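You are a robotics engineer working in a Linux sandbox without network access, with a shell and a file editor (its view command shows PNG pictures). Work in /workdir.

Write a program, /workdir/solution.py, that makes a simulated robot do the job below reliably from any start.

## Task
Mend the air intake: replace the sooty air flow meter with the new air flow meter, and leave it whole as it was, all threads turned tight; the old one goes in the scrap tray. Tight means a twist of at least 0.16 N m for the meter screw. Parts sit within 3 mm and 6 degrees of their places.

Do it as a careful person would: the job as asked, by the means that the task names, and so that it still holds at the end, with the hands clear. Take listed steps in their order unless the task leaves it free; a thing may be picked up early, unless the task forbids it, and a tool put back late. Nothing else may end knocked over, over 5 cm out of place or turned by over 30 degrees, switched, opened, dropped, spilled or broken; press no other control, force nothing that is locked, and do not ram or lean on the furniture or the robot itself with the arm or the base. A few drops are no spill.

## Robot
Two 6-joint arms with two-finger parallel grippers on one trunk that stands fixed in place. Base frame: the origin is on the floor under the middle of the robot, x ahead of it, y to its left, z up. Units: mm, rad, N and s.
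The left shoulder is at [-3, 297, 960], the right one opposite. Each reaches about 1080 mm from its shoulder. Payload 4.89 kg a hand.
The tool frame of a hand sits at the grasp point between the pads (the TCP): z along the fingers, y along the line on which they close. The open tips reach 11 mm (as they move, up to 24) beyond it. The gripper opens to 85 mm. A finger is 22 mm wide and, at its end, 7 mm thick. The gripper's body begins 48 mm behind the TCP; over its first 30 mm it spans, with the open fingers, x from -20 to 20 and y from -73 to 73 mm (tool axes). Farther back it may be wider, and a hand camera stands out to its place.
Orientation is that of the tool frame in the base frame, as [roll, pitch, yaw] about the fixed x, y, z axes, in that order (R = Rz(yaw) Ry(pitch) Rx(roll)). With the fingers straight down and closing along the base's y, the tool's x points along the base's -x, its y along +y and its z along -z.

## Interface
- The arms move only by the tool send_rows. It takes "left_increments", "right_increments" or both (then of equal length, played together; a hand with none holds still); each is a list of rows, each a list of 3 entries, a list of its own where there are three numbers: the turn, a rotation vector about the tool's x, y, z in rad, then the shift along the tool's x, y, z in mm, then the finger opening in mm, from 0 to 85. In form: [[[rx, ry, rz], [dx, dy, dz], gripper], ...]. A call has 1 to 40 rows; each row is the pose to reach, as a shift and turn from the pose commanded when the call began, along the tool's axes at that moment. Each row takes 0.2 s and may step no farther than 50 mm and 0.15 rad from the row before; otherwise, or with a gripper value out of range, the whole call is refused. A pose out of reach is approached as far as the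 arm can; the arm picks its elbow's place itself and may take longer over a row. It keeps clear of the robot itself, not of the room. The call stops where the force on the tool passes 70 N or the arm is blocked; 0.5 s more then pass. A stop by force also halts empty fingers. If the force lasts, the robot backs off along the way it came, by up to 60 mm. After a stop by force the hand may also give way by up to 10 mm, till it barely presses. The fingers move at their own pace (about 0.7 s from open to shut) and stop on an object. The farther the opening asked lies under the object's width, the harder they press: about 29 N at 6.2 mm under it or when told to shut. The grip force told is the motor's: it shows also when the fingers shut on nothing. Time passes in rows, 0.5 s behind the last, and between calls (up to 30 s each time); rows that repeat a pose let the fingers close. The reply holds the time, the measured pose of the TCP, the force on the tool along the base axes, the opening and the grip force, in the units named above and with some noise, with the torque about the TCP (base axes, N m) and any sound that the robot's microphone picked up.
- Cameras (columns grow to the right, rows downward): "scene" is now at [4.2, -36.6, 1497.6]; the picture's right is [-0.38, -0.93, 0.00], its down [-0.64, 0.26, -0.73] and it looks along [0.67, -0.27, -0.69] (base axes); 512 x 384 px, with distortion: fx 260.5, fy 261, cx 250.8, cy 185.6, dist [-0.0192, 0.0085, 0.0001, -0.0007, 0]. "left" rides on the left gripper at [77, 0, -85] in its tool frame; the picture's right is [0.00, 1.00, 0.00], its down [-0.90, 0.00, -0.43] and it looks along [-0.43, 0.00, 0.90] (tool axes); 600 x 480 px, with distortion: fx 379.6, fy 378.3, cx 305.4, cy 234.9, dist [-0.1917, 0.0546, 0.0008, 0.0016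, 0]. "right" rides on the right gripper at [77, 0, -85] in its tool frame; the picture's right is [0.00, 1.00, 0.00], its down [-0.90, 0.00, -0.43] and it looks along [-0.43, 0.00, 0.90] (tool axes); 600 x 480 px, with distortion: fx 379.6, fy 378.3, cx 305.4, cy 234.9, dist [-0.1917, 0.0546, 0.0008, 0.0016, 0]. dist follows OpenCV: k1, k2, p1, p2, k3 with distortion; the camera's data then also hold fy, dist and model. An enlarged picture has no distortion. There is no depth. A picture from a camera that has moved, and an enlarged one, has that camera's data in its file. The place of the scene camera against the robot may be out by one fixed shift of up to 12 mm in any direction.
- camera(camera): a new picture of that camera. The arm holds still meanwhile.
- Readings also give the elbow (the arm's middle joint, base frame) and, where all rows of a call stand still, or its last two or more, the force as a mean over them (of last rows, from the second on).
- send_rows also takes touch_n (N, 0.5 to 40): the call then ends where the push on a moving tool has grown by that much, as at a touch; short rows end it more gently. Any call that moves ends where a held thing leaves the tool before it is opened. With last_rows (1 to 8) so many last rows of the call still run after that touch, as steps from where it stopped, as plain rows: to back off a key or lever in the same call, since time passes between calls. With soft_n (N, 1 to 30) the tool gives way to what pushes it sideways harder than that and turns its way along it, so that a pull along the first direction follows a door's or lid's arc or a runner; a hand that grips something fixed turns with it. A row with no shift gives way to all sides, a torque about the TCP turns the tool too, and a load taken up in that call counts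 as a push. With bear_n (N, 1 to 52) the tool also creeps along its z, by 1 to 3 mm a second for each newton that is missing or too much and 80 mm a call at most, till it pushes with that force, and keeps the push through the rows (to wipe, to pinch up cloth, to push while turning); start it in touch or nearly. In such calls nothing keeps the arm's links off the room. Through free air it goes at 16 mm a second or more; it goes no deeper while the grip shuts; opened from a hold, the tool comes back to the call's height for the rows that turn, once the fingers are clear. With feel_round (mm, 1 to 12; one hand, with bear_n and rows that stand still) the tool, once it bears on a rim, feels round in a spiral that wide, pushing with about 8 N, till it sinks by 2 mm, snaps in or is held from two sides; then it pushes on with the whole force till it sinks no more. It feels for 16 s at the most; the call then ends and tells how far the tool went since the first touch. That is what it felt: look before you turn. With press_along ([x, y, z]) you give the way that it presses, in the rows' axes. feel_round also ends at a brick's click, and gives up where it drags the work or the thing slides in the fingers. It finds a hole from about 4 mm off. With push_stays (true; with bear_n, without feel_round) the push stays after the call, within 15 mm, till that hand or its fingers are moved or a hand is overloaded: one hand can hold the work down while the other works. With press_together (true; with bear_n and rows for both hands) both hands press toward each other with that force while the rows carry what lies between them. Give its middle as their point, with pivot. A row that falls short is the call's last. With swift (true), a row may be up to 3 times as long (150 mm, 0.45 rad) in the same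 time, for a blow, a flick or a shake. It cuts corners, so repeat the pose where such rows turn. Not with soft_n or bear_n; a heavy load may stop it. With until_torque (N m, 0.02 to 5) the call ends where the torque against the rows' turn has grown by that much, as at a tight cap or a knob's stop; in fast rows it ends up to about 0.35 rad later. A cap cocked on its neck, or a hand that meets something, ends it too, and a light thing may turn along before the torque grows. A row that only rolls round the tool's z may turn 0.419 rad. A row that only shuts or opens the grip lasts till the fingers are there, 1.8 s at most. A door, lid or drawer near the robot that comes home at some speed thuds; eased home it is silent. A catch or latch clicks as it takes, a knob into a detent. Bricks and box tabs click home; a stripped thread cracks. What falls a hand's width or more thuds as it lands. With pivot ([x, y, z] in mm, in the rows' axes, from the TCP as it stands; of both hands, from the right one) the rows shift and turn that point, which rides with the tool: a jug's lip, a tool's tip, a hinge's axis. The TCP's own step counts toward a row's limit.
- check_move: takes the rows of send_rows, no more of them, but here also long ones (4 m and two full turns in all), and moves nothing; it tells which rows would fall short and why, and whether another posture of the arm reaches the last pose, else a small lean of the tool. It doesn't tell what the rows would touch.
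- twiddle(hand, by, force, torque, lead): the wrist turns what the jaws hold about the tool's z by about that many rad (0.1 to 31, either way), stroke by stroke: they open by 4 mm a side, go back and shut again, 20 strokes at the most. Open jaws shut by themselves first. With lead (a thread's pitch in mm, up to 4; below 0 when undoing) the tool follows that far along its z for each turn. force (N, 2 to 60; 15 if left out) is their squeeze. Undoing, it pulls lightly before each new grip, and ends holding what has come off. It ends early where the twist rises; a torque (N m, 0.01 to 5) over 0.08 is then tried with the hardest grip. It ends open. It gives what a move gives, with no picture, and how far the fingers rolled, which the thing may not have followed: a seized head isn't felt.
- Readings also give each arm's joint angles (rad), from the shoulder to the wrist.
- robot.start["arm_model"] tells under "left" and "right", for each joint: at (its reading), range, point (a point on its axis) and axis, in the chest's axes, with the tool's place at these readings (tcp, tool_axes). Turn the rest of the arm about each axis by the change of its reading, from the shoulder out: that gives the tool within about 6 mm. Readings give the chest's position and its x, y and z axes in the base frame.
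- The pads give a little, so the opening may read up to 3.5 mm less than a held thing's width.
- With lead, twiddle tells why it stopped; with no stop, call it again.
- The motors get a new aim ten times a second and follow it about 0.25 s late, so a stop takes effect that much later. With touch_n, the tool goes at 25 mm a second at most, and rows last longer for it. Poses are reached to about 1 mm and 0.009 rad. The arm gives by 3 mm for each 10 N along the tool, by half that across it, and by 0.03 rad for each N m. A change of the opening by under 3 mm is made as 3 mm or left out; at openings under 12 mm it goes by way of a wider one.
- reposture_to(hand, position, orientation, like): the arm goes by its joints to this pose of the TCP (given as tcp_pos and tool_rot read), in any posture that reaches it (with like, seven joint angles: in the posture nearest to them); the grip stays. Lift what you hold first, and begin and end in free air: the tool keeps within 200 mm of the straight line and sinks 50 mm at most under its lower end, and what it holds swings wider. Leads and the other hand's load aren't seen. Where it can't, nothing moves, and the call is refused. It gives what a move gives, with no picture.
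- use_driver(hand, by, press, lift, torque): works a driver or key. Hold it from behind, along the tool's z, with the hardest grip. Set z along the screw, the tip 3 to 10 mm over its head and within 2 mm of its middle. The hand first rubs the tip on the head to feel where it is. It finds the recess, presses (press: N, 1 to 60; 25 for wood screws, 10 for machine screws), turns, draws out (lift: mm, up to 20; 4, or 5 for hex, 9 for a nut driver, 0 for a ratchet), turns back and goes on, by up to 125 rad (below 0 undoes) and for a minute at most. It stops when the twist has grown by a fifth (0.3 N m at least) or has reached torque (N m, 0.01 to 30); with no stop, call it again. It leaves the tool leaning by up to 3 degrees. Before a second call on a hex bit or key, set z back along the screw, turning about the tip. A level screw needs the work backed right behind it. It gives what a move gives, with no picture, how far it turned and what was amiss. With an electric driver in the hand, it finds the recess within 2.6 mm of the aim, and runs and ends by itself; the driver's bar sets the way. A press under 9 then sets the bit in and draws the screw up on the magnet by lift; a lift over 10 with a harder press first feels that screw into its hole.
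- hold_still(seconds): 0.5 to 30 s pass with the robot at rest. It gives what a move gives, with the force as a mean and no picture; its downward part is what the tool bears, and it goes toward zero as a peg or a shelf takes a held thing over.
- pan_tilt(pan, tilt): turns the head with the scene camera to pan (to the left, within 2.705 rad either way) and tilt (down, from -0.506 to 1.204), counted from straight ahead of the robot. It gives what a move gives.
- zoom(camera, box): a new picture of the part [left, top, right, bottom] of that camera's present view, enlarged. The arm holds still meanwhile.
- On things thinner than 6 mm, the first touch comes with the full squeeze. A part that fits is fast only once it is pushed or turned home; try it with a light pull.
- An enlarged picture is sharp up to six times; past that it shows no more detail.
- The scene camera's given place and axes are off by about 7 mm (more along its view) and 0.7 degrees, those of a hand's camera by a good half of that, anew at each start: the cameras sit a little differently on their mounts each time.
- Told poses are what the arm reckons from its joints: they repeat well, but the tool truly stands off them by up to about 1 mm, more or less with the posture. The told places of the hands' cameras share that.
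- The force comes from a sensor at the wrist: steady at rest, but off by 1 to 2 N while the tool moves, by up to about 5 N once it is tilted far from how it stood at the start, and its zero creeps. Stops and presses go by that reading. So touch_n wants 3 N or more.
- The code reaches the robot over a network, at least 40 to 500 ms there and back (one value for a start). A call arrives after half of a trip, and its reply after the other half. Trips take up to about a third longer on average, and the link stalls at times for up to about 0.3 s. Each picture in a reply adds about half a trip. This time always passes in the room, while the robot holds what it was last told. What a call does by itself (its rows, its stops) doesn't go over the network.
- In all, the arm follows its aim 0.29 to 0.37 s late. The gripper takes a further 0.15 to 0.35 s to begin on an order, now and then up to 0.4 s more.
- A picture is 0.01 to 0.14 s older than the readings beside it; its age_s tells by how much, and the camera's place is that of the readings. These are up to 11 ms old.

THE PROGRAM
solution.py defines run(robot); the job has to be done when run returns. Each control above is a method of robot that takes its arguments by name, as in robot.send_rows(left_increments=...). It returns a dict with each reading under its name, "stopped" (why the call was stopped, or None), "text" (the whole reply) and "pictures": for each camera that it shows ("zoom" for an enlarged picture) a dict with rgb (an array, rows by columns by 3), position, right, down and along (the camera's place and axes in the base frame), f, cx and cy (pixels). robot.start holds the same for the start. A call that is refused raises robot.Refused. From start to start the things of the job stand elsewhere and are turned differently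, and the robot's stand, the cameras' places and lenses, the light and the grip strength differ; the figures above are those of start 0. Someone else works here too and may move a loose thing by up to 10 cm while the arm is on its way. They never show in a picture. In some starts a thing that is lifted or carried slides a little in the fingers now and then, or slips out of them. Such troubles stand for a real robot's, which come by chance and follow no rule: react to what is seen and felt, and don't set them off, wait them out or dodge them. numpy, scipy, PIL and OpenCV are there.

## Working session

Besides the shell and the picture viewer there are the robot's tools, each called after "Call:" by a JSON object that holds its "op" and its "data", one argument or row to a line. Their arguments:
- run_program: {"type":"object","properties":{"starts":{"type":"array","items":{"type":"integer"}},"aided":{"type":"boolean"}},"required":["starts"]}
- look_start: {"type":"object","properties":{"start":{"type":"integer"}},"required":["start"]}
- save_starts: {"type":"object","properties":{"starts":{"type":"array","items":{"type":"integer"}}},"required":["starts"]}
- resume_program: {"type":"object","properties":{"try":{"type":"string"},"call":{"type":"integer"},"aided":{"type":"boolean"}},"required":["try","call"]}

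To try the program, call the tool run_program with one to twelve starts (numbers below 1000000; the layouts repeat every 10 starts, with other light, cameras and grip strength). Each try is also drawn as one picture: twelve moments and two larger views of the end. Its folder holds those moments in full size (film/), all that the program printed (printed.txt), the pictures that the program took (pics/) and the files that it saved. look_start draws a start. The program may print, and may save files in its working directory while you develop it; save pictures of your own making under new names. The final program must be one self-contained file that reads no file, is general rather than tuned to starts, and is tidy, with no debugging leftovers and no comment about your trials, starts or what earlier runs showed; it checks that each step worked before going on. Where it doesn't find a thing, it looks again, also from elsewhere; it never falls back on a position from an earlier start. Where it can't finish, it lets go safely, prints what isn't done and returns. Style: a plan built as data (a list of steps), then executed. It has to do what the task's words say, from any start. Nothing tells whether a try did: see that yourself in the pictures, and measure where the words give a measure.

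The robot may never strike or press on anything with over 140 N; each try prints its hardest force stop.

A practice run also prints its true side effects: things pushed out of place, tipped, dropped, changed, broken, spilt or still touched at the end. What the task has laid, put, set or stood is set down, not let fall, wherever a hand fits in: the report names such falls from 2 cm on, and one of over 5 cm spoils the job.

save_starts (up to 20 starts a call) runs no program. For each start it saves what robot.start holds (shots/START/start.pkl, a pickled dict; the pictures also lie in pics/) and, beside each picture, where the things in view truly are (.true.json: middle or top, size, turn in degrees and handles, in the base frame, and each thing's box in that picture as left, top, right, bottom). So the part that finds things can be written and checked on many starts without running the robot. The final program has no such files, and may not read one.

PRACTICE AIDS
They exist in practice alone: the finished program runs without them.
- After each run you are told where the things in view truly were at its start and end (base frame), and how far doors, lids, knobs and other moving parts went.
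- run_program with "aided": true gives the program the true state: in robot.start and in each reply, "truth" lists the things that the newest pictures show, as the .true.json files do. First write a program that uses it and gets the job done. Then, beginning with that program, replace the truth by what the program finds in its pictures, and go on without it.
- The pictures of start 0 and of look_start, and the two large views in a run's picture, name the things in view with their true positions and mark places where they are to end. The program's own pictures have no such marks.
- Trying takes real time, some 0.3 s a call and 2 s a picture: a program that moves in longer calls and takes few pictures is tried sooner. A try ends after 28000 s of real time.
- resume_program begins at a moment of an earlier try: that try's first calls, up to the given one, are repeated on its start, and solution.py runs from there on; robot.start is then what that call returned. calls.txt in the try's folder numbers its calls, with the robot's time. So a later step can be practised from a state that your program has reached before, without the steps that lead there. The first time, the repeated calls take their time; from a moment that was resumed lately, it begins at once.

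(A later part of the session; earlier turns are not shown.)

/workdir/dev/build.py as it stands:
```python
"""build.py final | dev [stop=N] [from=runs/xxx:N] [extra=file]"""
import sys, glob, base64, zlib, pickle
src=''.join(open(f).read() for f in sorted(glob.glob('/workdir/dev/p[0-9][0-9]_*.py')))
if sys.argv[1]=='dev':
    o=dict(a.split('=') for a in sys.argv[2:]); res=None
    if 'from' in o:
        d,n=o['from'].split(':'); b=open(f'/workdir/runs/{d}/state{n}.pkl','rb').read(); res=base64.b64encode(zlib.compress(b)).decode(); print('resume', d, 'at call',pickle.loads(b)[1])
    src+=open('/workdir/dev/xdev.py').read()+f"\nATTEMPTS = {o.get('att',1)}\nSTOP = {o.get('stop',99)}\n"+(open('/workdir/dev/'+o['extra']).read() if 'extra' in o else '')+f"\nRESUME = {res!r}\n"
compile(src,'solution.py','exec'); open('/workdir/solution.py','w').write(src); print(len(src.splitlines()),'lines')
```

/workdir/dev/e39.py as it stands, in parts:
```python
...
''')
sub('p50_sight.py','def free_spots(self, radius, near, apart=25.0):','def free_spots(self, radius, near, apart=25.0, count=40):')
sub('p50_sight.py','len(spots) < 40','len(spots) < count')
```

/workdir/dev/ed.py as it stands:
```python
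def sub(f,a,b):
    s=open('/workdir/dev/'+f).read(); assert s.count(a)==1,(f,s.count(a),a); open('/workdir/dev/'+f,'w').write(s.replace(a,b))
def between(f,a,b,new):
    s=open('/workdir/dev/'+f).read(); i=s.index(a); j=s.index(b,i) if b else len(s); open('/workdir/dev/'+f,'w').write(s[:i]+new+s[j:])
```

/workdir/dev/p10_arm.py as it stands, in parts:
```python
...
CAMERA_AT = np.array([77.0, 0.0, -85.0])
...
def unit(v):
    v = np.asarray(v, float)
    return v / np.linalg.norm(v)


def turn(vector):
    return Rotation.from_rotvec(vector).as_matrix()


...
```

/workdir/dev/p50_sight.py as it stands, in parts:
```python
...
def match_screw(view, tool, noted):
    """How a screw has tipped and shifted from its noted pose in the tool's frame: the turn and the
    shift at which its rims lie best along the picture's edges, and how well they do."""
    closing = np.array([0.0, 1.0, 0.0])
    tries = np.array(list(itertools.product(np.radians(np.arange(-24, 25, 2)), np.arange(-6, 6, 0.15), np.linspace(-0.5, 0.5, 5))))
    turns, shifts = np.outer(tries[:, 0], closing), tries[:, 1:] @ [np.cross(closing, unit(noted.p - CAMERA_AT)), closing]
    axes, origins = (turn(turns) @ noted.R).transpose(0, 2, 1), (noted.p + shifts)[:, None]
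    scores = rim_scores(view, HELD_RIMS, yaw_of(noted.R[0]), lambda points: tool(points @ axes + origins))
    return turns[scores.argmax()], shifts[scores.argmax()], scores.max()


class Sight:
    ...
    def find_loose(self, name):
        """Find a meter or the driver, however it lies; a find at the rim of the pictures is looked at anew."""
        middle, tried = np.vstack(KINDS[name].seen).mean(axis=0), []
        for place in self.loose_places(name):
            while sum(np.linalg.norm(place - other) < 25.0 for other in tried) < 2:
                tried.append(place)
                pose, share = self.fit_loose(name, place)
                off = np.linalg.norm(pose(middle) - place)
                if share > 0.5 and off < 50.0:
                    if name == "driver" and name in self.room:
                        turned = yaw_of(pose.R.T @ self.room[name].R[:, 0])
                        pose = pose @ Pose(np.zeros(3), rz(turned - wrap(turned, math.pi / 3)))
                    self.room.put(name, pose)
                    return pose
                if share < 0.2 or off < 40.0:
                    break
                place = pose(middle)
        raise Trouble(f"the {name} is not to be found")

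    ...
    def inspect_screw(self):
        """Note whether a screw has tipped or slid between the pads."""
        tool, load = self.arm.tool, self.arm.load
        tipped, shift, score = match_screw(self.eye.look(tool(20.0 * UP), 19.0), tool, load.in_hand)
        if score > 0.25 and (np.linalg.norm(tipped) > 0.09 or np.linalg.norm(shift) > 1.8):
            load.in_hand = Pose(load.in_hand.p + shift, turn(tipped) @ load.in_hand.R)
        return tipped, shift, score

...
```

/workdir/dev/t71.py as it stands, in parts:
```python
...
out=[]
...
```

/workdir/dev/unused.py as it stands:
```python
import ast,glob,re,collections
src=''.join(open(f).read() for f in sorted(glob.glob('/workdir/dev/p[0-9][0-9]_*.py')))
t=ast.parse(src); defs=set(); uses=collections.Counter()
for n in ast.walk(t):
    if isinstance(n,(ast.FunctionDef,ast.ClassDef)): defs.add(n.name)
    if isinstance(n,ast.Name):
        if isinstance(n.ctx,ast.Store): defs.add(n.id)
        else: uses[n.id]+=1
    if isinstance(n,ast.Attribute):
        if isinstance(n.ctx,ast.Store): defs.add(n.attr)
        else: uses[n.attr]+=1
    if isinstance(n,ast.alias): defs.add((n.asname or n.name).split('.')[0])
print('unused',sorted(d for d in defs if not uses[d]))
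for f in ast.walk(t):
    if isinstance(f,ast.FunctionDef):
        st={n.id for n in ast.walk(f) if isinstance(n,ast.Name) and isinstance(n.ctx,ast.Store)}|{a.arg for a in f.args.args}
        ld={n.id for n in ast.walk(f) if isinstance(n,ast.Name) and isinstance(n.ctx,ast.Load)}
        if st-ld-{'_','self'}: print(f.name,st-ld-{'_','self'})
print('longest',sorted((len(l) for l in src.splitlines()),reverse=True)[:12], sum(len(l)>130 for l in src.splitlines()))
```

```bash
cd /workdir/dev && cat > e41.py <<'EOF'
from ed import *
sub('p50_sight.py','''    closing = np.array([0.0, 1.0, 0.0])
    tries = np.array(list(itertools.product(np.radians(np.arange(-24, 25, 2)), np.arange(-6, 6, 0.15), np.linspace(-0.5, 0.5, 5))))
    turns, shifts = np.outer(tries[:, 0], closing), tries[:, 1:] @ [np.cross(closing, unit(noted.p - CAMERA_AT)), closing]
    axes, origins = (turn(turns) @ noted.R).transpose(0, 2, 1), (noted.p + shifts)[:, None]
''','''    closing = np.array([0.0, 1.0, 0.0])
    tries = np.array(list(itertools.product(np.radians(np.arange(-24, 25, 2)), np.arange(-6, 6, 0.15),
                                            np.linspace(-1.25, 1.25, 11))))
    turns = np.outer(tries[:, 0], closing)
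    shifts = np.outer(tries[:, 1], np.cross(closing, unit(noted.p - CAMERA_AT)))
    axes, origins = (turn(turns) @ noted.R).transpose(0, 2, 1), (noted.p + shifts + np.outer(tries[:, 2], closing))[:, None]
''')
sub('p50_sight.py','''    shift at which its rims lie best along the picture's edges, and how well they do."""''',
'''    shift at which its rims lie best along the picture's edges, and how well they do. The pads
    centre it, so a seeming shift towards one of them is the camera's error and is left out."""''')
sub('p50_sight.py','if score > 0.25 and (np','if score > 0.35 and (np')
sub('p50_sight.py','''                if share > 0.5 and off < 50.0:
''','''                if share > (0.42 if name == "driver" and pose.tilt < 0.1 else 0.5) and off < 50.0:
''')
EOF
python3 e41.py && python3 build.py final && python3 unused.py; cat p30_shape.py p35_things.py
```

```text
2576 lines
unused ['_', '__call__', '__contains__', '__getitem__', '__matmul__', 'run']
longest [137, 135, 133, 132, 132, 131, 129, 129, 128, 127, 126, 125] 6


# ---------------------------------------------------------------- shapes and their outlines

def block(x, y, z, edge=0.0):
    """Corners of a box, given by its three ranges, with its edges rounded off."""
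    corners = np.array([[a, b, c] for a in x for b in y for c in z], float)
    if not edge:
        return corners
    inward = np.sign(corners.mean(axis=0) - corners) * edge
    bevels = np.array([[0, 1, 1], [1, 0, 1], [1, 1, 0], [1, 0.3, 0.3], [0.3, 1, 0.3], [0.3, 0.3, 1]])
    return (corners[:, None] + inward[:, None] * bevels).reshape(-1, 3)


def lathe(profile, x=0.0, y=0.0, sides=24):
    """A round solid about an upright axis, from (radius, height) pairs."""
    a = np.linspace(0, 2 * math.pi, sides, endpoint=False)
    return np.vstack([np.c_[x + r * np.cos(a), y + r * np.sin(a), np.full(sides, z)] for r, z in profile])


def slab(corners, z):
    return np.array([[x, y, h] for x, y in corners for h in z], float)


class Solid:
    """Convex parts at a pose in the room."""

    def __init__(self, parts, pose):
        self.pose, self.parts = pose, [pose(part) for part in parts]
        self.faces = [np.unique(ConvexHull(part).equations.round(4), axis=0) for part in self.parts]

    def distance(self, points):
        """How far points are outside, never overstated; below 0 inside."""
        return np.min([(points @ f[:, :3].T + f[:, 3]).max(axis=-1) for f in self.faces], axis=0)

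    def hides(self, eye, points):
        hidden = np.zeros(points.shape[:-1], bool)
        for f in self.faces:
            rate = (points - eye) @ f[:, :3].T
            at = -(f[:, :3] @ eye + f[:, 3]) / np.where(rate == 0, 1e-9, rate)
            enter, leave = np.where(rate < 0, at, 0.0).max(axis=-1), np.where(rate >= 0, at, 1.0).min(axis=-1)
            hidden |= enter < np.minimum(leave, 0.995)
        return hidden


def skin(parts, gap):
    """Points spread over a model's corners and edges, about gap apart."""
    points = []
    for part in parts:
        for a, b in itertools.combinations(part[ConvexHull(part).vertices], 2):
            points.append(np.linspace(a, b, 2 + int(np.linalg.norm(a - b) / gap)))
    points = np.vstack(points)
    points = points[Solid(parts, Pose(np.zeros(3))).distance(points) > -0.8]
    chosen, far = [], np.linalg.norm(points - points.mean(axis=0), axis=1)
    while far.max() > gap or not chosen:
        chosen.append(points[far.argmax()])
        far = np.minimum(far if len(chosen) > 1 else np.inf, np.linalg.norm(points - chosen[-1], axis=1))
    return np.array(chosen)


def paint(view, parts, shrink=1):
    """The mask that convex parts (in room coordinates) cover in a view, made smaller by shrink."""
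    mask = np.zeros((int(view.size[1]) // shrink, int(view.size[0]) // shrink), np.uint8)
    for part in parts:
        part = part[(part - view.p) @ view.R[:, 2] > 10.0]
        if len(part):
            pixels = np.clip((view.project(part) + 0.5) / shrink - 0.5, -4000, 4000)
            cv2.fillConvexPoly(mask, cv2.convexHull(np.round(pixels * 8).astype(np.int32)), 1, shift=3)
    return mask


def outline(view, parts, pose, gap, ignored):
    """Points of the model that form its outline in a view, with their outward normals there."""
    placed = [pose(part) for part in parts]
    cover = paint(view, placed) | ignored
    points, normals = [np.zeros((0, 3))], [np.zeros((0, 2))]
    for world in placed:
        pixels = view.project(world)
        hull = cv2.convexHull(pixels.astype(np.float32), returnPoints=False)[:, 0]
        hull = np.r_[hull, hull[0]]
        edges = np.diff(pixels[hull], axis=0)
        lengths = np.linalg.norm(edges, axis=1) + 1e-9
        ends = np.cumsum(lengths)
        along = np.arange(gap / 2, min(ends[-1], 6000.0), gap)
        k = np.searchsorted(ends, along)
        s = (1 - (ends[k] - along) / lengths[k])[:, None]
        points.append(world[hull[k]] * (1 - s) + world[hull[k + 1]] * s)
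        normals.append(edges[k][:, ::-1] * [1, -1] / lengths[k][:, None])
    points, normals = np.vstack(points), np.vstack(normals)
    inside = view.shows(points, 5.0)
    points, normals = points[inside], normals[inside]
    outside = np.round(view.project(points) + 2.5 * normals).astype(int)
    free = cover[outside[:, 1], outside[:, 0]] == 0
    return points[free], normals[free]


def find_edges(image, pixels, normals, reach, least):
    """Offsets along the normals to the best fall of the image, and whether there is one."""
    steps = np.arange(-math.ceil(reach) - 2, math.ceil(reach) + 3, dtype=float)
    lines = (pixels[:, None] + normals[:, None] * steps[None, :, None]).astype(np.float32)
    profile = cv2.remap(image, lines, None, cv2.INTER_LINEAR, borderMode=cv2.BORDER_REPLICATE)
    fall = profile[:, :-2] - profile[:, 2:]
    steps = steps[1:-1]
    best = (fall * np.exp(-0.5 * (steps / (reach + 1)) ** 2))[:, 1:-1].argmax(axis=1) + 1
    rows = np.arange(len(best))
    before, peak, after = fall[rows, best - 1], fall[rows, best], fall[rows, best + 1]
    shift = np.clip((after - before) / np.maximum(4 * peak - 2 * before - 2 * after, 1e-6), -0.5, 0.5)
    return steps[best] + shift, peak > least


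def fit_outline(views, feature, parts, pose, stiff, reaches, least, solids=(), ignored=None, axes=np.eye(3)):
    """Move a model till its outline lies on the edges where the feature falls outwards. stiff
    holds the expected errors (turns about and shifts along axes; 0 locks one), reaches the search
    widths in mm. Returns the pose and the share of the outline that found its edge."""
    stiff = np.array(stiff, float)
    free = stiff > 0
    images = [feature(view) for view in views]
    ignored = ignored or [0] * len(views)
    first, total, share = pose, np.zeros(6), 0.0
    for reach in reaches:
        rows, misses, count, whole = [np.zeros((0, 6))], [np.zeros(0)], 0, 0
        for view, image, mask in zip(views, images, ignored):
            scale = view.scale(pose.p)
            world, normals = outline(view, parts, pose, max(3.0, 0.4 * scale), mask)
            whole += len(world)
            for solid in solids:
                seen = ~solid.hides(view.p, world)
                world, normals = world[seen], normals[seen]
            if not len(world):
                continue
            pixels = view.project(world)
            offsets, good = find_edges(image, pixels, normals, max(1.5, reach * scale), least)
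            pull = np.stack([((view.project(world + 0.1 * e) - pixels) * normals).sum(axis=1) for e in np.eye(3)], -1)
            rows.append((np.c_[np.cross(world - pose.p, pull) @ axes, pull @ axes] * 10 / scale)[good])
            misses.append(offsets[good] / scale)
            count += len(world)
        J, miss = np.vstack(rows)[:, free], np.concatenate(misses)
        if len(miss) < 8:
            return first, 0.0
        width = max(reach / 3, 0.5 / scale, 0.1)
        hold, step = (3 * width / stiff[free]) ** 2, np.zeros(free.sum())
        for _ in range(6):
            weight = 1 / (1 + ((miss - J @ step) / width) ** 2)
            step = np.linalg.solve(J.T @ (J * weight[:, None]) + np.diag(hold),
                                   J.T @ (miss * weight) - hold * total[free])
        share = np.sum(np.abs(miss - J @ step) < max(0.4, 1.2 / scale)) / max(count, 0.35 * whole)
        total[free] += step
        full = np.zeros(6)
        full[free] = step
        pose = Pose(pose.p + axes @ full[3:], turn(axes @ full[:3]) @ pose.R)
    return pose, share


def blobs(image, levels, least, most):
    """Outlines of the patches that stand by each of the levels above the image's median."""
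    areas = []
    for level in np.median(image) + np.array(levels):
        mask = cv2.morphologyEx((image > level).astype(np.uint8), cv2.MORPH_OPEN, np.ones((2, 2), np.uint8))
        for contour in cv2.findContours(mask, cv2.RETR_LIST, cv2.CHAIN_APPROX_SIMPLE)[0]:
            area, middle = cv2.contourArea(contour, True), contour[:, 0].mean(axis=0)
            if contour.min() < 2 or np.any(contour[:, 0].max(axis=0) > np.array(image.shape[::-1]) - 3):
                continue
            if least < -area < most and not any(abs(area / a - 1) < 0.06 and np.abs(middle - m).max() < 8 for a, m in areas):
                areas.append((area, middle))
                yield contour


def centroid(mask):
    m = cv2.moments(mask, True)
    return np.array([m["m10"], m["m01"]]) / max(m["m00"], 1.0), m["m00"]


def lay_on_blob(view, contour, parts, level, period, convex):
    """The upright pose at which a model best covers a blob, and how well it does (0 to 1).
    The model's origin is on the given level; with none, the blob's size tells it."""
    shrink = 2 if cv2.contourArea(contour) > 1200 else 1
    blob = np.zeros((int(view.size[1]) // shrink, int(view.size[0]) // shrink), np.uint8)
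    cv2.fillPoly(blob, [(cv2.convexHull(contour) if convex else contour) * 8 // shrink], 1, shift=3)
    pixel, area = centroid(blob)
    corners = np.vstack(parts)
    middle = (corners.min(axis=0) + corners.max(axis=0)) / 2
    ray = view.rays(pixel * shrink)
    if ray[2] > -0.2:
        return None, 0.0
    distance = 600.0 if level is None else (level + middle[2] - view.p[2]) / ray[2]

    def lay(yaw, distance):
        aim = pixel
        for step in range(3):
            ray = view.rays(aim * shrink)
            if level is not None:
                distance = (level + middle[2] - view.p[2]) / min(ray[2], -0.1)
            pose = Pose(view.p + distance * ray - rz(yaw) @ middle, rz(yaw))
            mask = paint(view, [pose(part) for part in parts], shrink)
            painted, covered = centroid(mask)
            if not covered or (step == 0 and level is not None and not 0.4 < covered / area < 2.5):
                return 0.0, yaw, distance, pose
            aim, distance = aim + pixel - painted, distance * math.sqrt(covered / area)
        both = cv2.countNonZero(mask & blob)
        return both / (covered + area - both), yaw, distance, pose

    best = (0.0, 0.0, distance, None)
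    for yaw in np.arange(0.0, period - 0.01, math.pi / 8):
        best = max(best, lay(yaw, best[2]), key=lambda b: b[0])
    for step in (0.2, 0.1, 0.05) if best[0] > 0.5 else ():
        best = max(best, lay(best[1] - step, best[2]), lay(best[1] + step, best[2]), key=lambda b: b[0])
    return best[3], best[0]


def spot(view, image, levels, parts, level, period, fits=lambda pose: True, convex=True, least=0.7):
    """The upright pose of a model that best explains some bright blob of the image, or None."""
    best = (least, None)
    for contour in blobs(image, levels, 60, image.size / 3):
        pose, score = lay_on_blob(view, contour, parts, level, period, convex)
        if score > best[0] and fits(pose):
            best = (score, pose)
    return best[1]


def silhouette(view, image, around, size, ignored):
    """The patches near a point on which the image stands out from the background."""
    rows, columns = np.indices(image.shape)
    pixel = view.project(around)
    near = (np.hypot(columns - pixel[0], rows - pixel[1]) < size * view.scale(around)) & (ignored == 0)
    if near.sum() < 100:
        return np.zeros(image.shape, np.uint8)
    low, high = np.percentile(image[near], [45, 85])
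    mask = cv2.morphologyEx(((image > 0.6 * low + 0.4 * high) & (ignored == 0)).astype(np.uint8),
                            cv2.MORPH_OPEN, np.ones((3, 3), np.uint8))
    labels, count = ndimage.label(mask)
    weights = np.bincount(labels[near], minlength=count + 1) * (np.arange(count + 1) > 0)
    return ndimage.binary_fill_holes((weights > 0.25 * weights.max())[labels]).astype(np.uint8)


def search_poses(views, feature, parts, around, solids, ignored):
    """The likeliest poses of a thing that may lie any way near a point, from its silhouettes in
    several views. solids are what it can neither enter nor be seen through."""
    points = skin(parts, 8.0)
    middle = points.mean(axis=0)
    points, size = points - middle, np.linalg.norm(points - middle, axis=1).max()
    masks = [silhouette(view, feature(view), around, size, mask) for view, mask in zip(views, ignored)]
    if not all(mask.any() for mask in masks):
        return []
    around = meet([(view, centroid(mask)[0]) for view, mask in zip(views, masks)])[0]

    pitch, n = size / 14, 22
    grid = around + pitch * np.moveaxis(np.mgrid[-n:n + 1, -n:n + 1, -n:n + 1], 0, -1).reshape(2 * n + 1, -1, 3)
    outside = sum(np.clip(-solid.distance(grid), 0, None) for solid in solids)
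    for view, mask, unknown in zip(views, masks, ignored):
        away = view.sample(cv2.distanceTransform(1 - (mask | unknown), cv2.DIST_L2, 3), grid) / view.scale(around)
        for solid in solids:
            away[solid.hides(view.p, grid)] = 0.0
        outside = np.maximum(outside, away)
    outside = ndimage.gaussian_filter(outside.reshape([2 * n + 1] * 3), 0.5)
    field = np.stack([outside, *np.gradient(outside, pitch)], -1)

    turns = Rotation.random(900, random_state=1).as_matrix()
    shifts = np.zeros((len(turns), 1, 3))
    for step in range(24):
        arms = points @ turns.transpose(0, 2, 1)
        cells = np.clip(np.round((arms + shifts) / pitch).astype(int) + n, 0, 2 * n)
        values = field[cells[..., 0], cells[..., 1], cells[..., 2]]
        cost, push = (values[..., 0] ** 2).mean(axis=1), -values[..., 1:] * values[..., :1]
        shifts += 2.5 * push.mean(axis=1, keepdims=True)
        turns = turn(4.0 * np.cross(arms, push).mean(axis=1) / size ** 2) @ turns
        if step in (7, 15):
            keep = np.argsort(cost)[:len(cost) // 3]
            turns, shifts = turns[keep], shifts[keep]

    small = [mask[2::4, 2::4][:mask.shape[0] // 4, :mask.shape[1] // 4] for mask in masks]
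    ranked = []
    for R, shift, miss in zip(turns, shifts[:, 0], cost):
        pose = Pose(around + shift - R @ middle, R)
        covered = [(paint(view, [pose(part) for part in parts], 4) & mask).sum() / max(mask.sum(), 1)
                   for view, mask in zip(views, small)]
        ranked.append((np.mean(covered) - 0.1 * math.sqrt(miss), pose))
    poses = []
    for _, pose in sorted(ranked, key=lambda r: -r[0]):
        if all(np.linalg.norm(turn_of(pose.R.T @ other.R)) > 0.5 for other in poses):
            poses.append(pose)
    return poses[:3]


def sweep_poses(views, feature, least, parts, poses, ignored):
    """Of some poses, each shifted about on its level, those whose outlines lie best on sharp edges."""
    shifts, edges = level_grid(np.zeros(3), 36.0, 3.0).reshape(-1, 1, 3), []
    for view, mask in zip(views, ignored):
        down, right = np.gradient(feature(view))
        spread = cv2.getStructuringElement(cv2.MORPH_ELLIPSE, (2 * round(2.0 * view.scale(poses[0].p)) + 1,) * 2)
        falls = [-2.0 * (math.cos(a) * right + math.sin(a) * down) for a in np.radians(np.arange(0, 360, 30))]
        sharp = [(fall > np.maximum(least, 1.8 * np.hypot(right, down))) & (mask == 0) for fall in falls]
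        edges.append(np.array([cv2.dilate(edge.astype(np.uint8), spread) for edge in sharp]))
    ranked = []
    for pose in poses:
        score = 0.0
        for view, edge in zip(views, edges):
            points, normals = outline(view, parts, pose, 3.0 * view.scale(pose.p), 0)
            pixels = np.clip(view.project(points + shifts), 0, view.size - 1).astype(int)
            ways = np.round(np.arctan2(normals[:, 1], normals[:, 0]) / math.radians(30)).astype(int)
            score += edge[ways, pixels[..., 1], pixels[..., 0]].sum(axis=1) / (len(points) + 10.0)
        ranked.append((score.max(), pose.moved(shifts[score.argmax(), 0])))
    return [pose for _, pose in sorted(ranked, key=lambda r: -r[0])[:6]]


# ---------------------------------------------------------------- the things of the job

def pipe(radius, x, z):
    return lathe([(radius, x[0]), (radius, x[1])], sides=16)[:, [2, 0, 1]] + [0, 0, z]


# A meter's origin lies on its probe's axis under the flange; y points to the connector.
EARS = np.array([[-25.0, 5.0, 0.0], [24.0, -11.0, 0.0]])
EAR_TOP, PROBE, HEAD_TOP = 6.2, 44.0, 18.0
METER = [block((-13.7, 13.7), (-12.7, 12.7), (0, 17.8), 1.5), block((-11.6, 11.6), (10, 26.8), (4.3, 13.6), 1.4),
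         lathe([(8.0, 0), (8.0, 2.1 - PROBE), (5.9, -PROBE)], sides=20),
         slab([(-13, -11.4), (-13, 11.7), (-22, 10.1), (-22, 0.6)], (0, 6.1)),
         slab([(13, -11.2), (13, 11.0), (21, -7.1), (21, -16.1)], (0, 6.1))]
METER += [lathe([(6.5, 0), (6.5, 6.1)], x, y, 16) for x, y, _ in EARS]

# The intake shares the frame of the meter that sits in it.
SEAT = 95.0
INTAKE = [block((-141, 104), (-60, 60), (-SEAT, 6 - SEAT)), pipe(35, (-50, 90), -42), pipe(41, (-132, -48), -42),
          block((68, 76), (-44, 44), (-89, 2))]

# A screw's origin is the middle of its head's top, which stands this high over a meter's flange.
SCREW_TIGHT, SCREW_FREE = 10.2, 15.0
SCREW_HEAD, SCREW_LENGTH, SCREW_RING = 9.0, 15.5, 3.25
RECESS, STROKE, TIGHT = 3.4, 1.5 * math.pi, 0.16
SWINGS = (0.0, 0.15, -0.15, 0.3, -0.3)  # how far the fingers may be turned about a screw in an ear
# The rims that show on a screw: radius, height, and the arc's middle (0 faces the camera), half and points.
TOP_RIMS = [(3.75, 0.0, 0.0, 3.05, 24), (2.85, 0.0, 0.0, 3.05, 24), (4.5, -1.3, math.pi, 1.5, 24), (4.5, -4.2, 0.0, 1.5, 24)]
HELD_RIMS = [(3.75, 0.0, 0.0, 3.05, 32), (2.85, 0.0, 0.0, 3.05, 32), (4.3, -0.9, math.pi, 1.2, 16),
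             (4.5, -1.4, 0.0, 0.8, 8), (4.5, -4.4, 0.0, 1.0, 16), (2.5, -14.7, 0.0, 1.2, 16)]
SCREW = [lathe([(3.8, 0), (4.5, -1), (4.5, -3.7)], sides=12), lathe([(2.5, -3.7), (2.5, -SCREW_LENGTH)], sides=12)]

# The driver's origin is its tip; its flats face y and every 60 degrees from there.
HEXAGON = np.array([heading(k * math.pi / 3)[:2] for k in range(6)])
HANDLE = [lathe([(11.7, 56.3), (12.3, 62.3), (10.4, 68.6)], sides=18), lathe([(10.4, 68.6), (13.5, 76)], sides=18),
          np.vstack([slab(15.3 * HEXAGON, (79.3, 119)), slab(13.8 * HEXAGON, (75.6, 122.7))]),
          lathe([(11.8, 124), (9.5, 126.4)], sides=18)]
HANDLE_MIDDLE = 100.0
SHANK = [lathe([(2.8, 6.6), (3, 7.5), (3, 56)], sides=16)]
DRIVER = HANDLE + [lathe([(0.8, 0), (3, 7), (3, 56)], sides=12)]

# What stands on the bench has its origin on the bench.
STAND_TOP, STAND_HOLE = 50.0, 9.75
STAND = [block((-42, 42), (-70, 70), (0, STAND_TOP))]
STAND_HOLES = np.array([[0.0, -36.0, STAND_TOP], [0.0, 36.0, STAND_TOP]])
RACK_TOP, RACK_DEPTH, RACK_HOLE = 60.0, 55.0, 3.4
RACK = [block((-45, 45), (-30, 30), (0, RACK_TOP)), block((-45, 45), (-70, -30), (0, 20))]
TRAY_FLOOR = 4.0
TRAY = [block((-68, 68), (-53, 53), (0, TRAY_FLOOR))]
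TRAY += [block(x, y, (0, 25)) for s in (-1, 1) for x, y in (((s * 62, s * 69), (-50, 50)), ((-65, 65), (s * 47, s * 54)))]
LEAFLET = [np.array([[x, y, z] for x in (-210, 210) for y, z in ((0, 0), (160, 0), (153, 265))], float)]
BENCH = [block((-3000, 3000), (-3000, 3000), (-100, 0))]

NEW, OLD = "new meter", "old meter"
Kind = collections.namedtuple("Kind", "parts seen feature levels height period")
KINDS = {
    "stand": Kind(STAND, STAND, warmth, np.arange(0.1, 0.6, 0.07), 0.0, math.pi),
    "rack": Kind(RACK, RACK, warmth, np.arange(0.1, 0.6, 0.07), 0.0, 2 * math.pi),
    "tray": Kind(TRAY, [np.vstack(TRAY)], redness, np.arange(0.35, 0.9, 0.13), 0.0, math.pi),
    "leaflet": Kind(LEAFLET, [LEAFLET[0][[0, 2, 3, 5]]], whiteness, np.arange(0.1, 0.9, 0.04), 0.0, 2 * math.pi),
    "intake": Kind(INTAKE, INTAKE, blackness, np.arange(0.2, 1.2, 0.14), SEAT, 2 * math.pi),
    "driver": Kind(DRIVER, HANDLE, greenness, np.arange(0.2, 0.65, 0.1), RACK_TOP - RACK_DEPTH, 0.1),
    NEW: Kind(METER, METER, greyness, np.arange(-0.4, 1.8, 0.15), None, None),
    OLD: Kind(METER, METER, drabness, np.arange(-0.1, 1.0, 0.15), None, None),
}
EDGES = {"driver": (greenness, 0.05), NEW: (darkness, 0.08), OLD: (drabness, 0.08)}

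Grasp = collections.namedtuple("Grasp", "tool width cost")


def grasp_at(tips, along, closing, width, cost=0.0):
    """A grasp in a thing's frame: where the shut finger tips are, and the ways in which the
    fingers point and close."""
    along, closing = unit(along), unit(closing)
    axes = np.column_stack([np.cross(closing, along), closing, along])
    return Grasp(Pose(np.asarray(tips, float) - finger_reach(width) * along, axes), width, cost)


def head_grasps():
    """Across a meter's head above the wings, or from the head's back to the connector's end."""
    for side in (-1, 1):
        for angle in np.radians(np.arange(-90, 91, 15)):
            s, c = math.sin(angle), math.cos(angle)
            yield grasp_at([0, -6 * s, 8 + 11 * abs(s)], [0, -s, -c], [side, 0, 0], 28.0, 0.1)
            if angle < 1.4:
                yield grasp_at([-9 * s, 7, 3.8 + 11 * abs(s)], [-s, 0, -c], [0, side, 0], 40.0)


def probe_grasps():
    """Across a meter's probe, or from its end to the head's top: good only for moving the meter."""
    for side, angle in itertools.product((-1, 1), np.radians(np.arange(7, 360, 15))):
        inward = heading(angle)
        yield grasp_at(4.5 * inward + (HEAD_TOP - PROBE) / 2 * UP, inward, side * UP, HEAD_TOP + PROBE, 0.4)
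        for pitch, depth in ((-0.35, 32.0), (0.0, 31.0), (0.0, 23.0), (0.0, 15.5), (0.4, 28.0), (0.8, 28.0), (1.25, 32.0)):
            along = math.cos(pitch) * inward + math.sin(pitch) * UP
            yield grasp_at(4.5 * along - depth * UP, along, side * np.cross(inward, UP), 16.0, 0.3)


def connector_grasps():
    """Across a meter's connector: good only for moving the meter."""
    for side, angle in itertools.product((-1, 1), np.radians(np.arange(-90, 91, 22.5))):
        s, c = math.sin(angle), math.cos(angle)
        yield grasp_at([6 * s, 14.5 + 11 * abs(s), 9], [s, -c, 0], side * UP, 9.3, 0.5)
        yield grasp_at([0, 14.5 + 11 * abs(s), 9 + 4 * s], [0, -c, s], [side, 0, 0], 23.2, 0.5)


def ear_grasps():
    """On the faces of an ear, with the fingers beside the head: good only for moving the meter."""
    body = Solid(METER[:3], Pose(np.zeros(3)))
    for ear, side, angle in itertools.product(EARS, (-1, 1), np.radians(np.arange(7, 360, 15))):
        along, across = heading(angle), heading(angle + math.pi / 2)
        for aside in (0.0, 4.0, -4.0, 7.0, -7.0):
            tips = ear + EAR_TOP / 2 * UP + 4.0 * along + aside * across
            fingers = [tips + x * across - back * along + z * UP for x in (-11, 0, 11) for back in (0, 15, 30, 45) for z in (-5, 5)]
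            if body.distance(np.array(fingers)).min() > 2.0:
                yield grasp_at(tips, along, side * UP, EAR_TOP, 0.7)
                break


def driver_grasps(leans):
    """On the handle, best on its flats, with the fingers leaning away from the blade's line."""
    for k, lean, depth in itertools.product(range(12), leans, (13.0, 8.0, 3.0)):
        closing = heading(math.pi / 2 + k * math.pi / 6)
        along = math.sin(lean) * np.cross(closing, UP) - math.cos(lean) * UP
        tips = (HANDLE_MIDDLE + 2.0 - 14.0 * math.cos(lean) ** 8) * UP + depth * along
        yield grasp_at(tips, along, closing, 30.5 if k % 2 else 27.0, 1.0 * (k % 2) + (13.0 - depth) / 10)


def blade_grasps():
    """Across the driver's blade: good only for moving the driver."""
    for k, side, lean in itertools.product(range(18), (-1, 1), np.radians([65, 90, 115, 135])):
        closing = heading(k * math.pi / 9)
        along = side * math.sin(lean) * np.cross(closing, UP) - math.cos(lean) * UP
        yield grasp_at(32.0 * UP + 6.0 * along, along, closing, 6.0, 1.5)


HEAD_GRASPS = list(head_grasps())
METER_GRASPS = HEAD_GRASPS + list(probe_grasps()) + list(connector_grasps()) + list(ear_grasps())
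RACK_GRASPS = list(driver_grasps(np.radians(np.arange(0, 56, 5))))
LYING_GRASPS = list(driver_grasps(np.radians([45, 60, 75, 90])))
DRIVER_GRASPS = LYING_GRASPS + list(driver_grasps(np.radians([110, 128, -45, -65, -90, -110, -128]))) + list(blade_grasps())


def drives_well(in_hand, width):
    """Whether the driver sits in the fingers straight and deep enough, and on its flats."""
    return in_hand.tilt > math.pi - 0.07 and np.linalg.norm(in_hand.p[:2]) < 4.5 and in_hand.p[2] < 116.0 and width < 29.0


class Load:
    """What a hand holds: its pose in the tool's frame, and the opening at which it is held."""

    def __init__(self, name, parts, in_hand, width):
        self.name, self.parts, self.in_hand, self.width = name, parts, in_hand, width
        self.points, self.handle, self.passes = skin(parts, 7.0), in_hand, 0

    @property
    def shows_handle(self):
        """Whether this is the driver, held by its handle with the blade in the camera's view."""
        return self.name == "driver" and self.width > 20.0 and self.in_hand.R[:, 2] @ unit([-1, 0, -1]) > 0.55

    def square_handle(self, width):
        """The opening tells whether the pads lie on the flats of the driver's handle or on its edges."""
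        off = yaw_of(self.handle.R[1]) - (math.pi / 2 if width < 29.0 else 0.0)
        twist = Pose(np.zeros(3), rz(wrap(off, math.pi / 3)))
        self.in_hand, self.handle, self.width = self.in_hand @ twist, self.handle @ twist, width


# What points up in a meter that lies at rest; the first, with the connector up, is the handiest.
RESTS = [(0.13, 0.98, 0.15), (0.0, -0.93, 0.37), (0.57, -0.72, 0.39), (-0.82, -0.49, 0.3)]
ON_ITS_HEAD = (0.01, 0.0, -1.0)
# From these it tips over into one of the rests, unless it leans on something.
TIPPED = [heading(angle) + z * UP for z in (-0.4, 0.8) for angle in np.radians(np.arange(0, 360, 45))]


def lying_meters(place, rests=RESTS, step=30):
    """Poses at which a meter lies about a place with one of some ways up, turned in steps of so many degrees."""
    corners = np.vstack(METER)
    poses = []
    for up in map(unit, rests):
        axes = turn(math.acos(up[2]) * unit(np.cross(up, UP)))
        turned = corners @ axes.T
        origin = -at_height((turned.min(axis=0) + turned.max(axis=0)) / 2, turned[:, 2].min())
        poses += [Pose(place, rz(yaw)) @ Pose(origin, axes) for yaw in np.radians(np.arange(0, 360, step))]
    return poses


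def lying_drivers(place, tilt):
    """Poses at which the driver lies about a place: on its handle, or with only its tip down."""
    height = max(14.0, 70.0 * math.cos(tilt))
    return [Pose(place + height * UP, rz(yaw) @ turn([tilt, 0, 0]) @ rz(roll)) @ Pose(-70.0 * UP)
            for yaw, roll in itertools.product(np.radians(np.arange(0, 360, 30)), repeat=2)]
```

```bash
cd /workdir/dev && cat p40_room.py
```

```text
# ---------------------------------------------------------------- keeping clear of things

def hand_balls(opening):
    """Groups of balls (x, y, z, radius) in the tool's axes that cover fingers, links, body and camera."""
    half = min(opening, 85.0) / 2
    tip = finger_reach(2 * half)
    fingers = [[(x, s * (half + y), tip - z, 0) for x in (-11, 0, 11) for y in (0, 7.5) for z in (0, 10, 20, 30)]
               + [(0, s * (half + 13), tip - 44, 13), (0, s * (half + 15), tip - 62, 15)] for s in (-1, 1)]
    links = [np.linspace((0, s * (half + 21), tip - 50, 11), (0, s * (53 + 0.18 * half), -62 - 0.58 * half, 11), 4) for s in (-1, 1)]
    body = [(0, y, -68, 21) for y in (-half - 5, -20, 0, 20, half + 5)] + [(0, 0, -110, 40), (0, 0, -150, 42)]
    others = [body, [(82, 0, -97, 27), (50, 0, -120, 25)], [(0, 0, -195, 42), (0, 0, -245, 50)]]
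    return [np.array(group, float) for group in fingers + links + others]


def round_balls(balls):
    """A convex part round some balls."""
    ways = np.array([w for w in itertools.product((-1, 0, 1), repeat=3) if any(w)], float)
    ways /= np.linalg.norm(ways, axis=1, keepdims=True)
    return (balls[:, None, :3] + balls[:, None, 3:] * ways).reshape(-1, 3)


def hand_parts(tool, opening):
    return [tool(round_balls(group)) for group in hand_balls(opening)]


def arm_balls(arm, q):
    """Balls in the room that cover an arm's wrist and forearm."""
    joints = arm.chain.forward(q)[2]
    line = np.vstack([np.linspace(joints[4], joints[3], 3), np.linspace(joints[3], joints[2], 6)[1:]])
    return np.c_[line, np.full(len(line), 52.0)]


Stance = collections.namedtuple("Stance", "tool ray cost swing")


class Room:
    """The things whose places are known, and ways for the arms between them."""

    def __init__(self):
        self.things, self.failures = {}, []

    def __getitem__(self, name):
        return self.things[name].pose

    def __contains__(self, name):
        return name in self.things

    def put(self, name, pose, parts=None):
        self.things[name] = Solid(parts or KINDS[name].parts, pose)

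    def put_arm(self, arm):
        balls = arm_balls(arm, arm.q)
        parts = hand_parts(arm.tool, arm.width) + [round_balls(balls[:3]), round_balls(balls[2:])]
        self.put(arm.side + " arm", Pose(np.zeros(3)), parts)

    def failures_near(self, tool):
        """How often an arm has failed to get to a tool pose much like this one."""
        return sum(np.linalg.norm(tool.p - other.p) < 100.0 and np.trace(tool.R.T @ other.R) > 2.95 for other in self.failures)

    def remove(self, name):
        self.things.pop(name, None)

    def others(self, *names):
        return [solid for name, solid in self.things.items() if name not in names]

    def gap(self, balls, skip=()):
        return min([(solid.distance(balls[:, :3]) - balls[:, 3]).min() for solid in self.others(*skip)] + [200.0])

    def hand_gap(self, tool, opening, skip=()):
        balls = np.vstack(hand_balls(opening))
        return self.gap(np.c_[tool(balls[:, :3]), balls[:, 3]], skip)

    def clearance(self, arm, tool, opening=None, skip=(), q=None, loaded=True):
        """The least gap that an arm and its load keep at a pose; -inf if it is out of reach."""
        gap = self.hand_gap(tool, max(arm.opening, arm.width) if opening is None else opening, skip)
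        if loaded and arm.load:
            points = (tool @ arm.load.in_hand)(arm.load.points)
            gap = min(gap, self.gap(np.c_[points, np.zeros(len(points))], skip))
        if gap < -5.0:
            return gap
        q = arm.chain.posture(tool) if q is None else q
        return -math.inf if q is None else min(gap, self.gap(arm_balls(arm, q), skip))

    def passes(self, arm, goals, least):
        """Whether an arm gets through some poses on straight lines, keeping that clear."""
        start, q = arm.aim, arm.q
        for goal in goals:
            along, angle = arm.chain.line(start, q, goal)
            n = max(1, math.ceil(max(np.linalg.norm(goal.p - start.p) / 18.0, angle / 0.15)))
            for k in range(1, n + 1):
                q = arm.chain.solve(along(k / n), q)
                if not arm.chain.allows(q, 0.01) or self.clearance(arm, along(k / n), q=q) < least:
                    return False
            start = goal
        return True

    def ways(self, arm, goal):
        """Ways to a pose, the simplest first: straight, over the top, or by way of the arm's front."""
        def raised(tool, height):
            tool = Pose(at_height(tool.p, max(height, tool.p[2])), tool.R)
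            for _ in range(10):
                if arm.chain.posture(tool) is not None:
                    break
                tool = tool.moved(15.0 * unit(flat(arm.base - tool.p)))
            return tool

        yield [goal]
        level = self["bench"].p[2] if "bench" in self else arm.aim.p[2] - 200.0
        for upright in (False, True):
            for height in level + np.array([150.0, 200.0, 260.0, 320.0]):
                way = [raised(arm.aim, height), raised(goal, height), goal]
                if upright:
                    middle = flat(way[0].p + way[1].p) / 2 - arm.base
                    near = arm.base + min(np.linalg.norm(middle), 680.0) * unit(middle)
                    way.insert(1, Pose(at_height(near, height), facing(yaw_of(middle))))
                yield way

    def way_to(self, arm, goal):
        """A way through free air to a pose, or None."""
        ends = min(self.clearance(arm, arm.aim, q=arm.q), self.clearance(arm, goal))
        for least in (18.0, 8.0) if ends > -math.inf else ():
            for way in self.ways(arm, goal):
                if self.passes(arm, way, min(least, ends - 1.0)):
                    objection = arm.objection(way)
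                    if objection is None or "no clear posture" in objection:
                        return None if objection else way
        return None

    def travel(self, arm, goal, opening=None):
        """Take an arm to a pose through free air."""
        if opening is not None and abs(opening - arm.opening) > 0.5:
            arm.opening = float(opening)
        way = self.way_to(arm, goal)
        if way is None or not arm.arrives(way):
            self.failures.append(goal)
            raise Trouble(f"the {arm.side} arm finds no way to {np.round(goal.p)}")

    def stances(self, arm, target, distance, pitch, upright, skip):
        """Tool poses from which the hand's camera sees a point, about pitch away from straight down."""
        outward = yaw_of(target - arm.base)
        screens = [solid for solid in self.others(*skip) if solid.distance(target[None])[0] > 3.0]
        for swing, more, farther in itertools.product(np.radians(np.arange(-150, 151, 30)), (0.0, 0.25, 0.5), (0.0, 50.0)):
            ray = math.sin(pitch + more) * heading(outward + swing) - math.cos(pitch + more) * UP
            axes = facing(outward + swing, more if upright else pitch + more - math.radians(14))
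            camera = target - (distance + farther) * ray
            if not any(solid.hides(camera, target[None])[0] for solid in screens):
                cost = (1.5 if upright else 0.7) * more + farther / 400 + 0.01 * abs(swing)
                yield Stance(Pose(camera - axes @ CAMERA_AT, axes), ray, cost, swing)

    def spread(self, arm, stances, visited, count, first):
        """Takes clear stances out of a list, as unlike each other and those visited as may be."""
        def worth(stance):
            if visited + chosen:
                return min(np.linalg.norm(stance.ray - other.ray) for other in visited + chosen) - 1.5 * stance.cost
            if first is not None:
                return -stance.cost - np.linalg.norm(stance.ray - first)
            return -stance.cost - 0.05 * abs(abs(stance.swing) - math.pi / 2)

        chosen = []
        while stances and len(visited + chosen) < count:
            stance = stances.pop(max(range(len(stances)), key=lambda k: worth(stances[k])))
            if self.clearance(arm, stance.tool) > 18.0:
                chosen.append(stance)
        if first is None and chosen:
            chosen.sort(key=lambda stance: stance.swing)
            if np.trace(arm.aim.R.T @ chosen[-1].tool.R) > np.trace(arm.aim.R.T @ chosen[0].tool.R):
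                chosen.reverse()
        return chosen

    def tour(self, arm, target, distance, pitch, count, upright=False, skip=(), first=None):
        """Takes the hand's camera round a point, and yields at each of so many stops. The pitch
        is in degrees; first is the ray along which to look first, if any."""
        stances, visited = list(self.stances(arm, target, distance, math.radians(pitch), upright, skip)), []
        for _ in range(7):
            for stance in self.spread(arm, stances, visited, count, first):
                way = self.way_to(arm, stance.tool)
                if way and arm.arrives(way, within=20.0):
                    visited.append(stance)
                    yield
                else:
                    stances = [other._replace(cost=other.cost + 0.4 * (abs(other.swing - stance.swing) < 0.6))
                               for other in stances]
```

```bash
cd /workdir && python3 -m py_compile solution.py && grep -nE "open\(|pickle|truth|DEV|TODO|debug" solution.py; cp solution.py dev/final_v1.py; wc -l solution.py
```

```text
2576 solution.py
```

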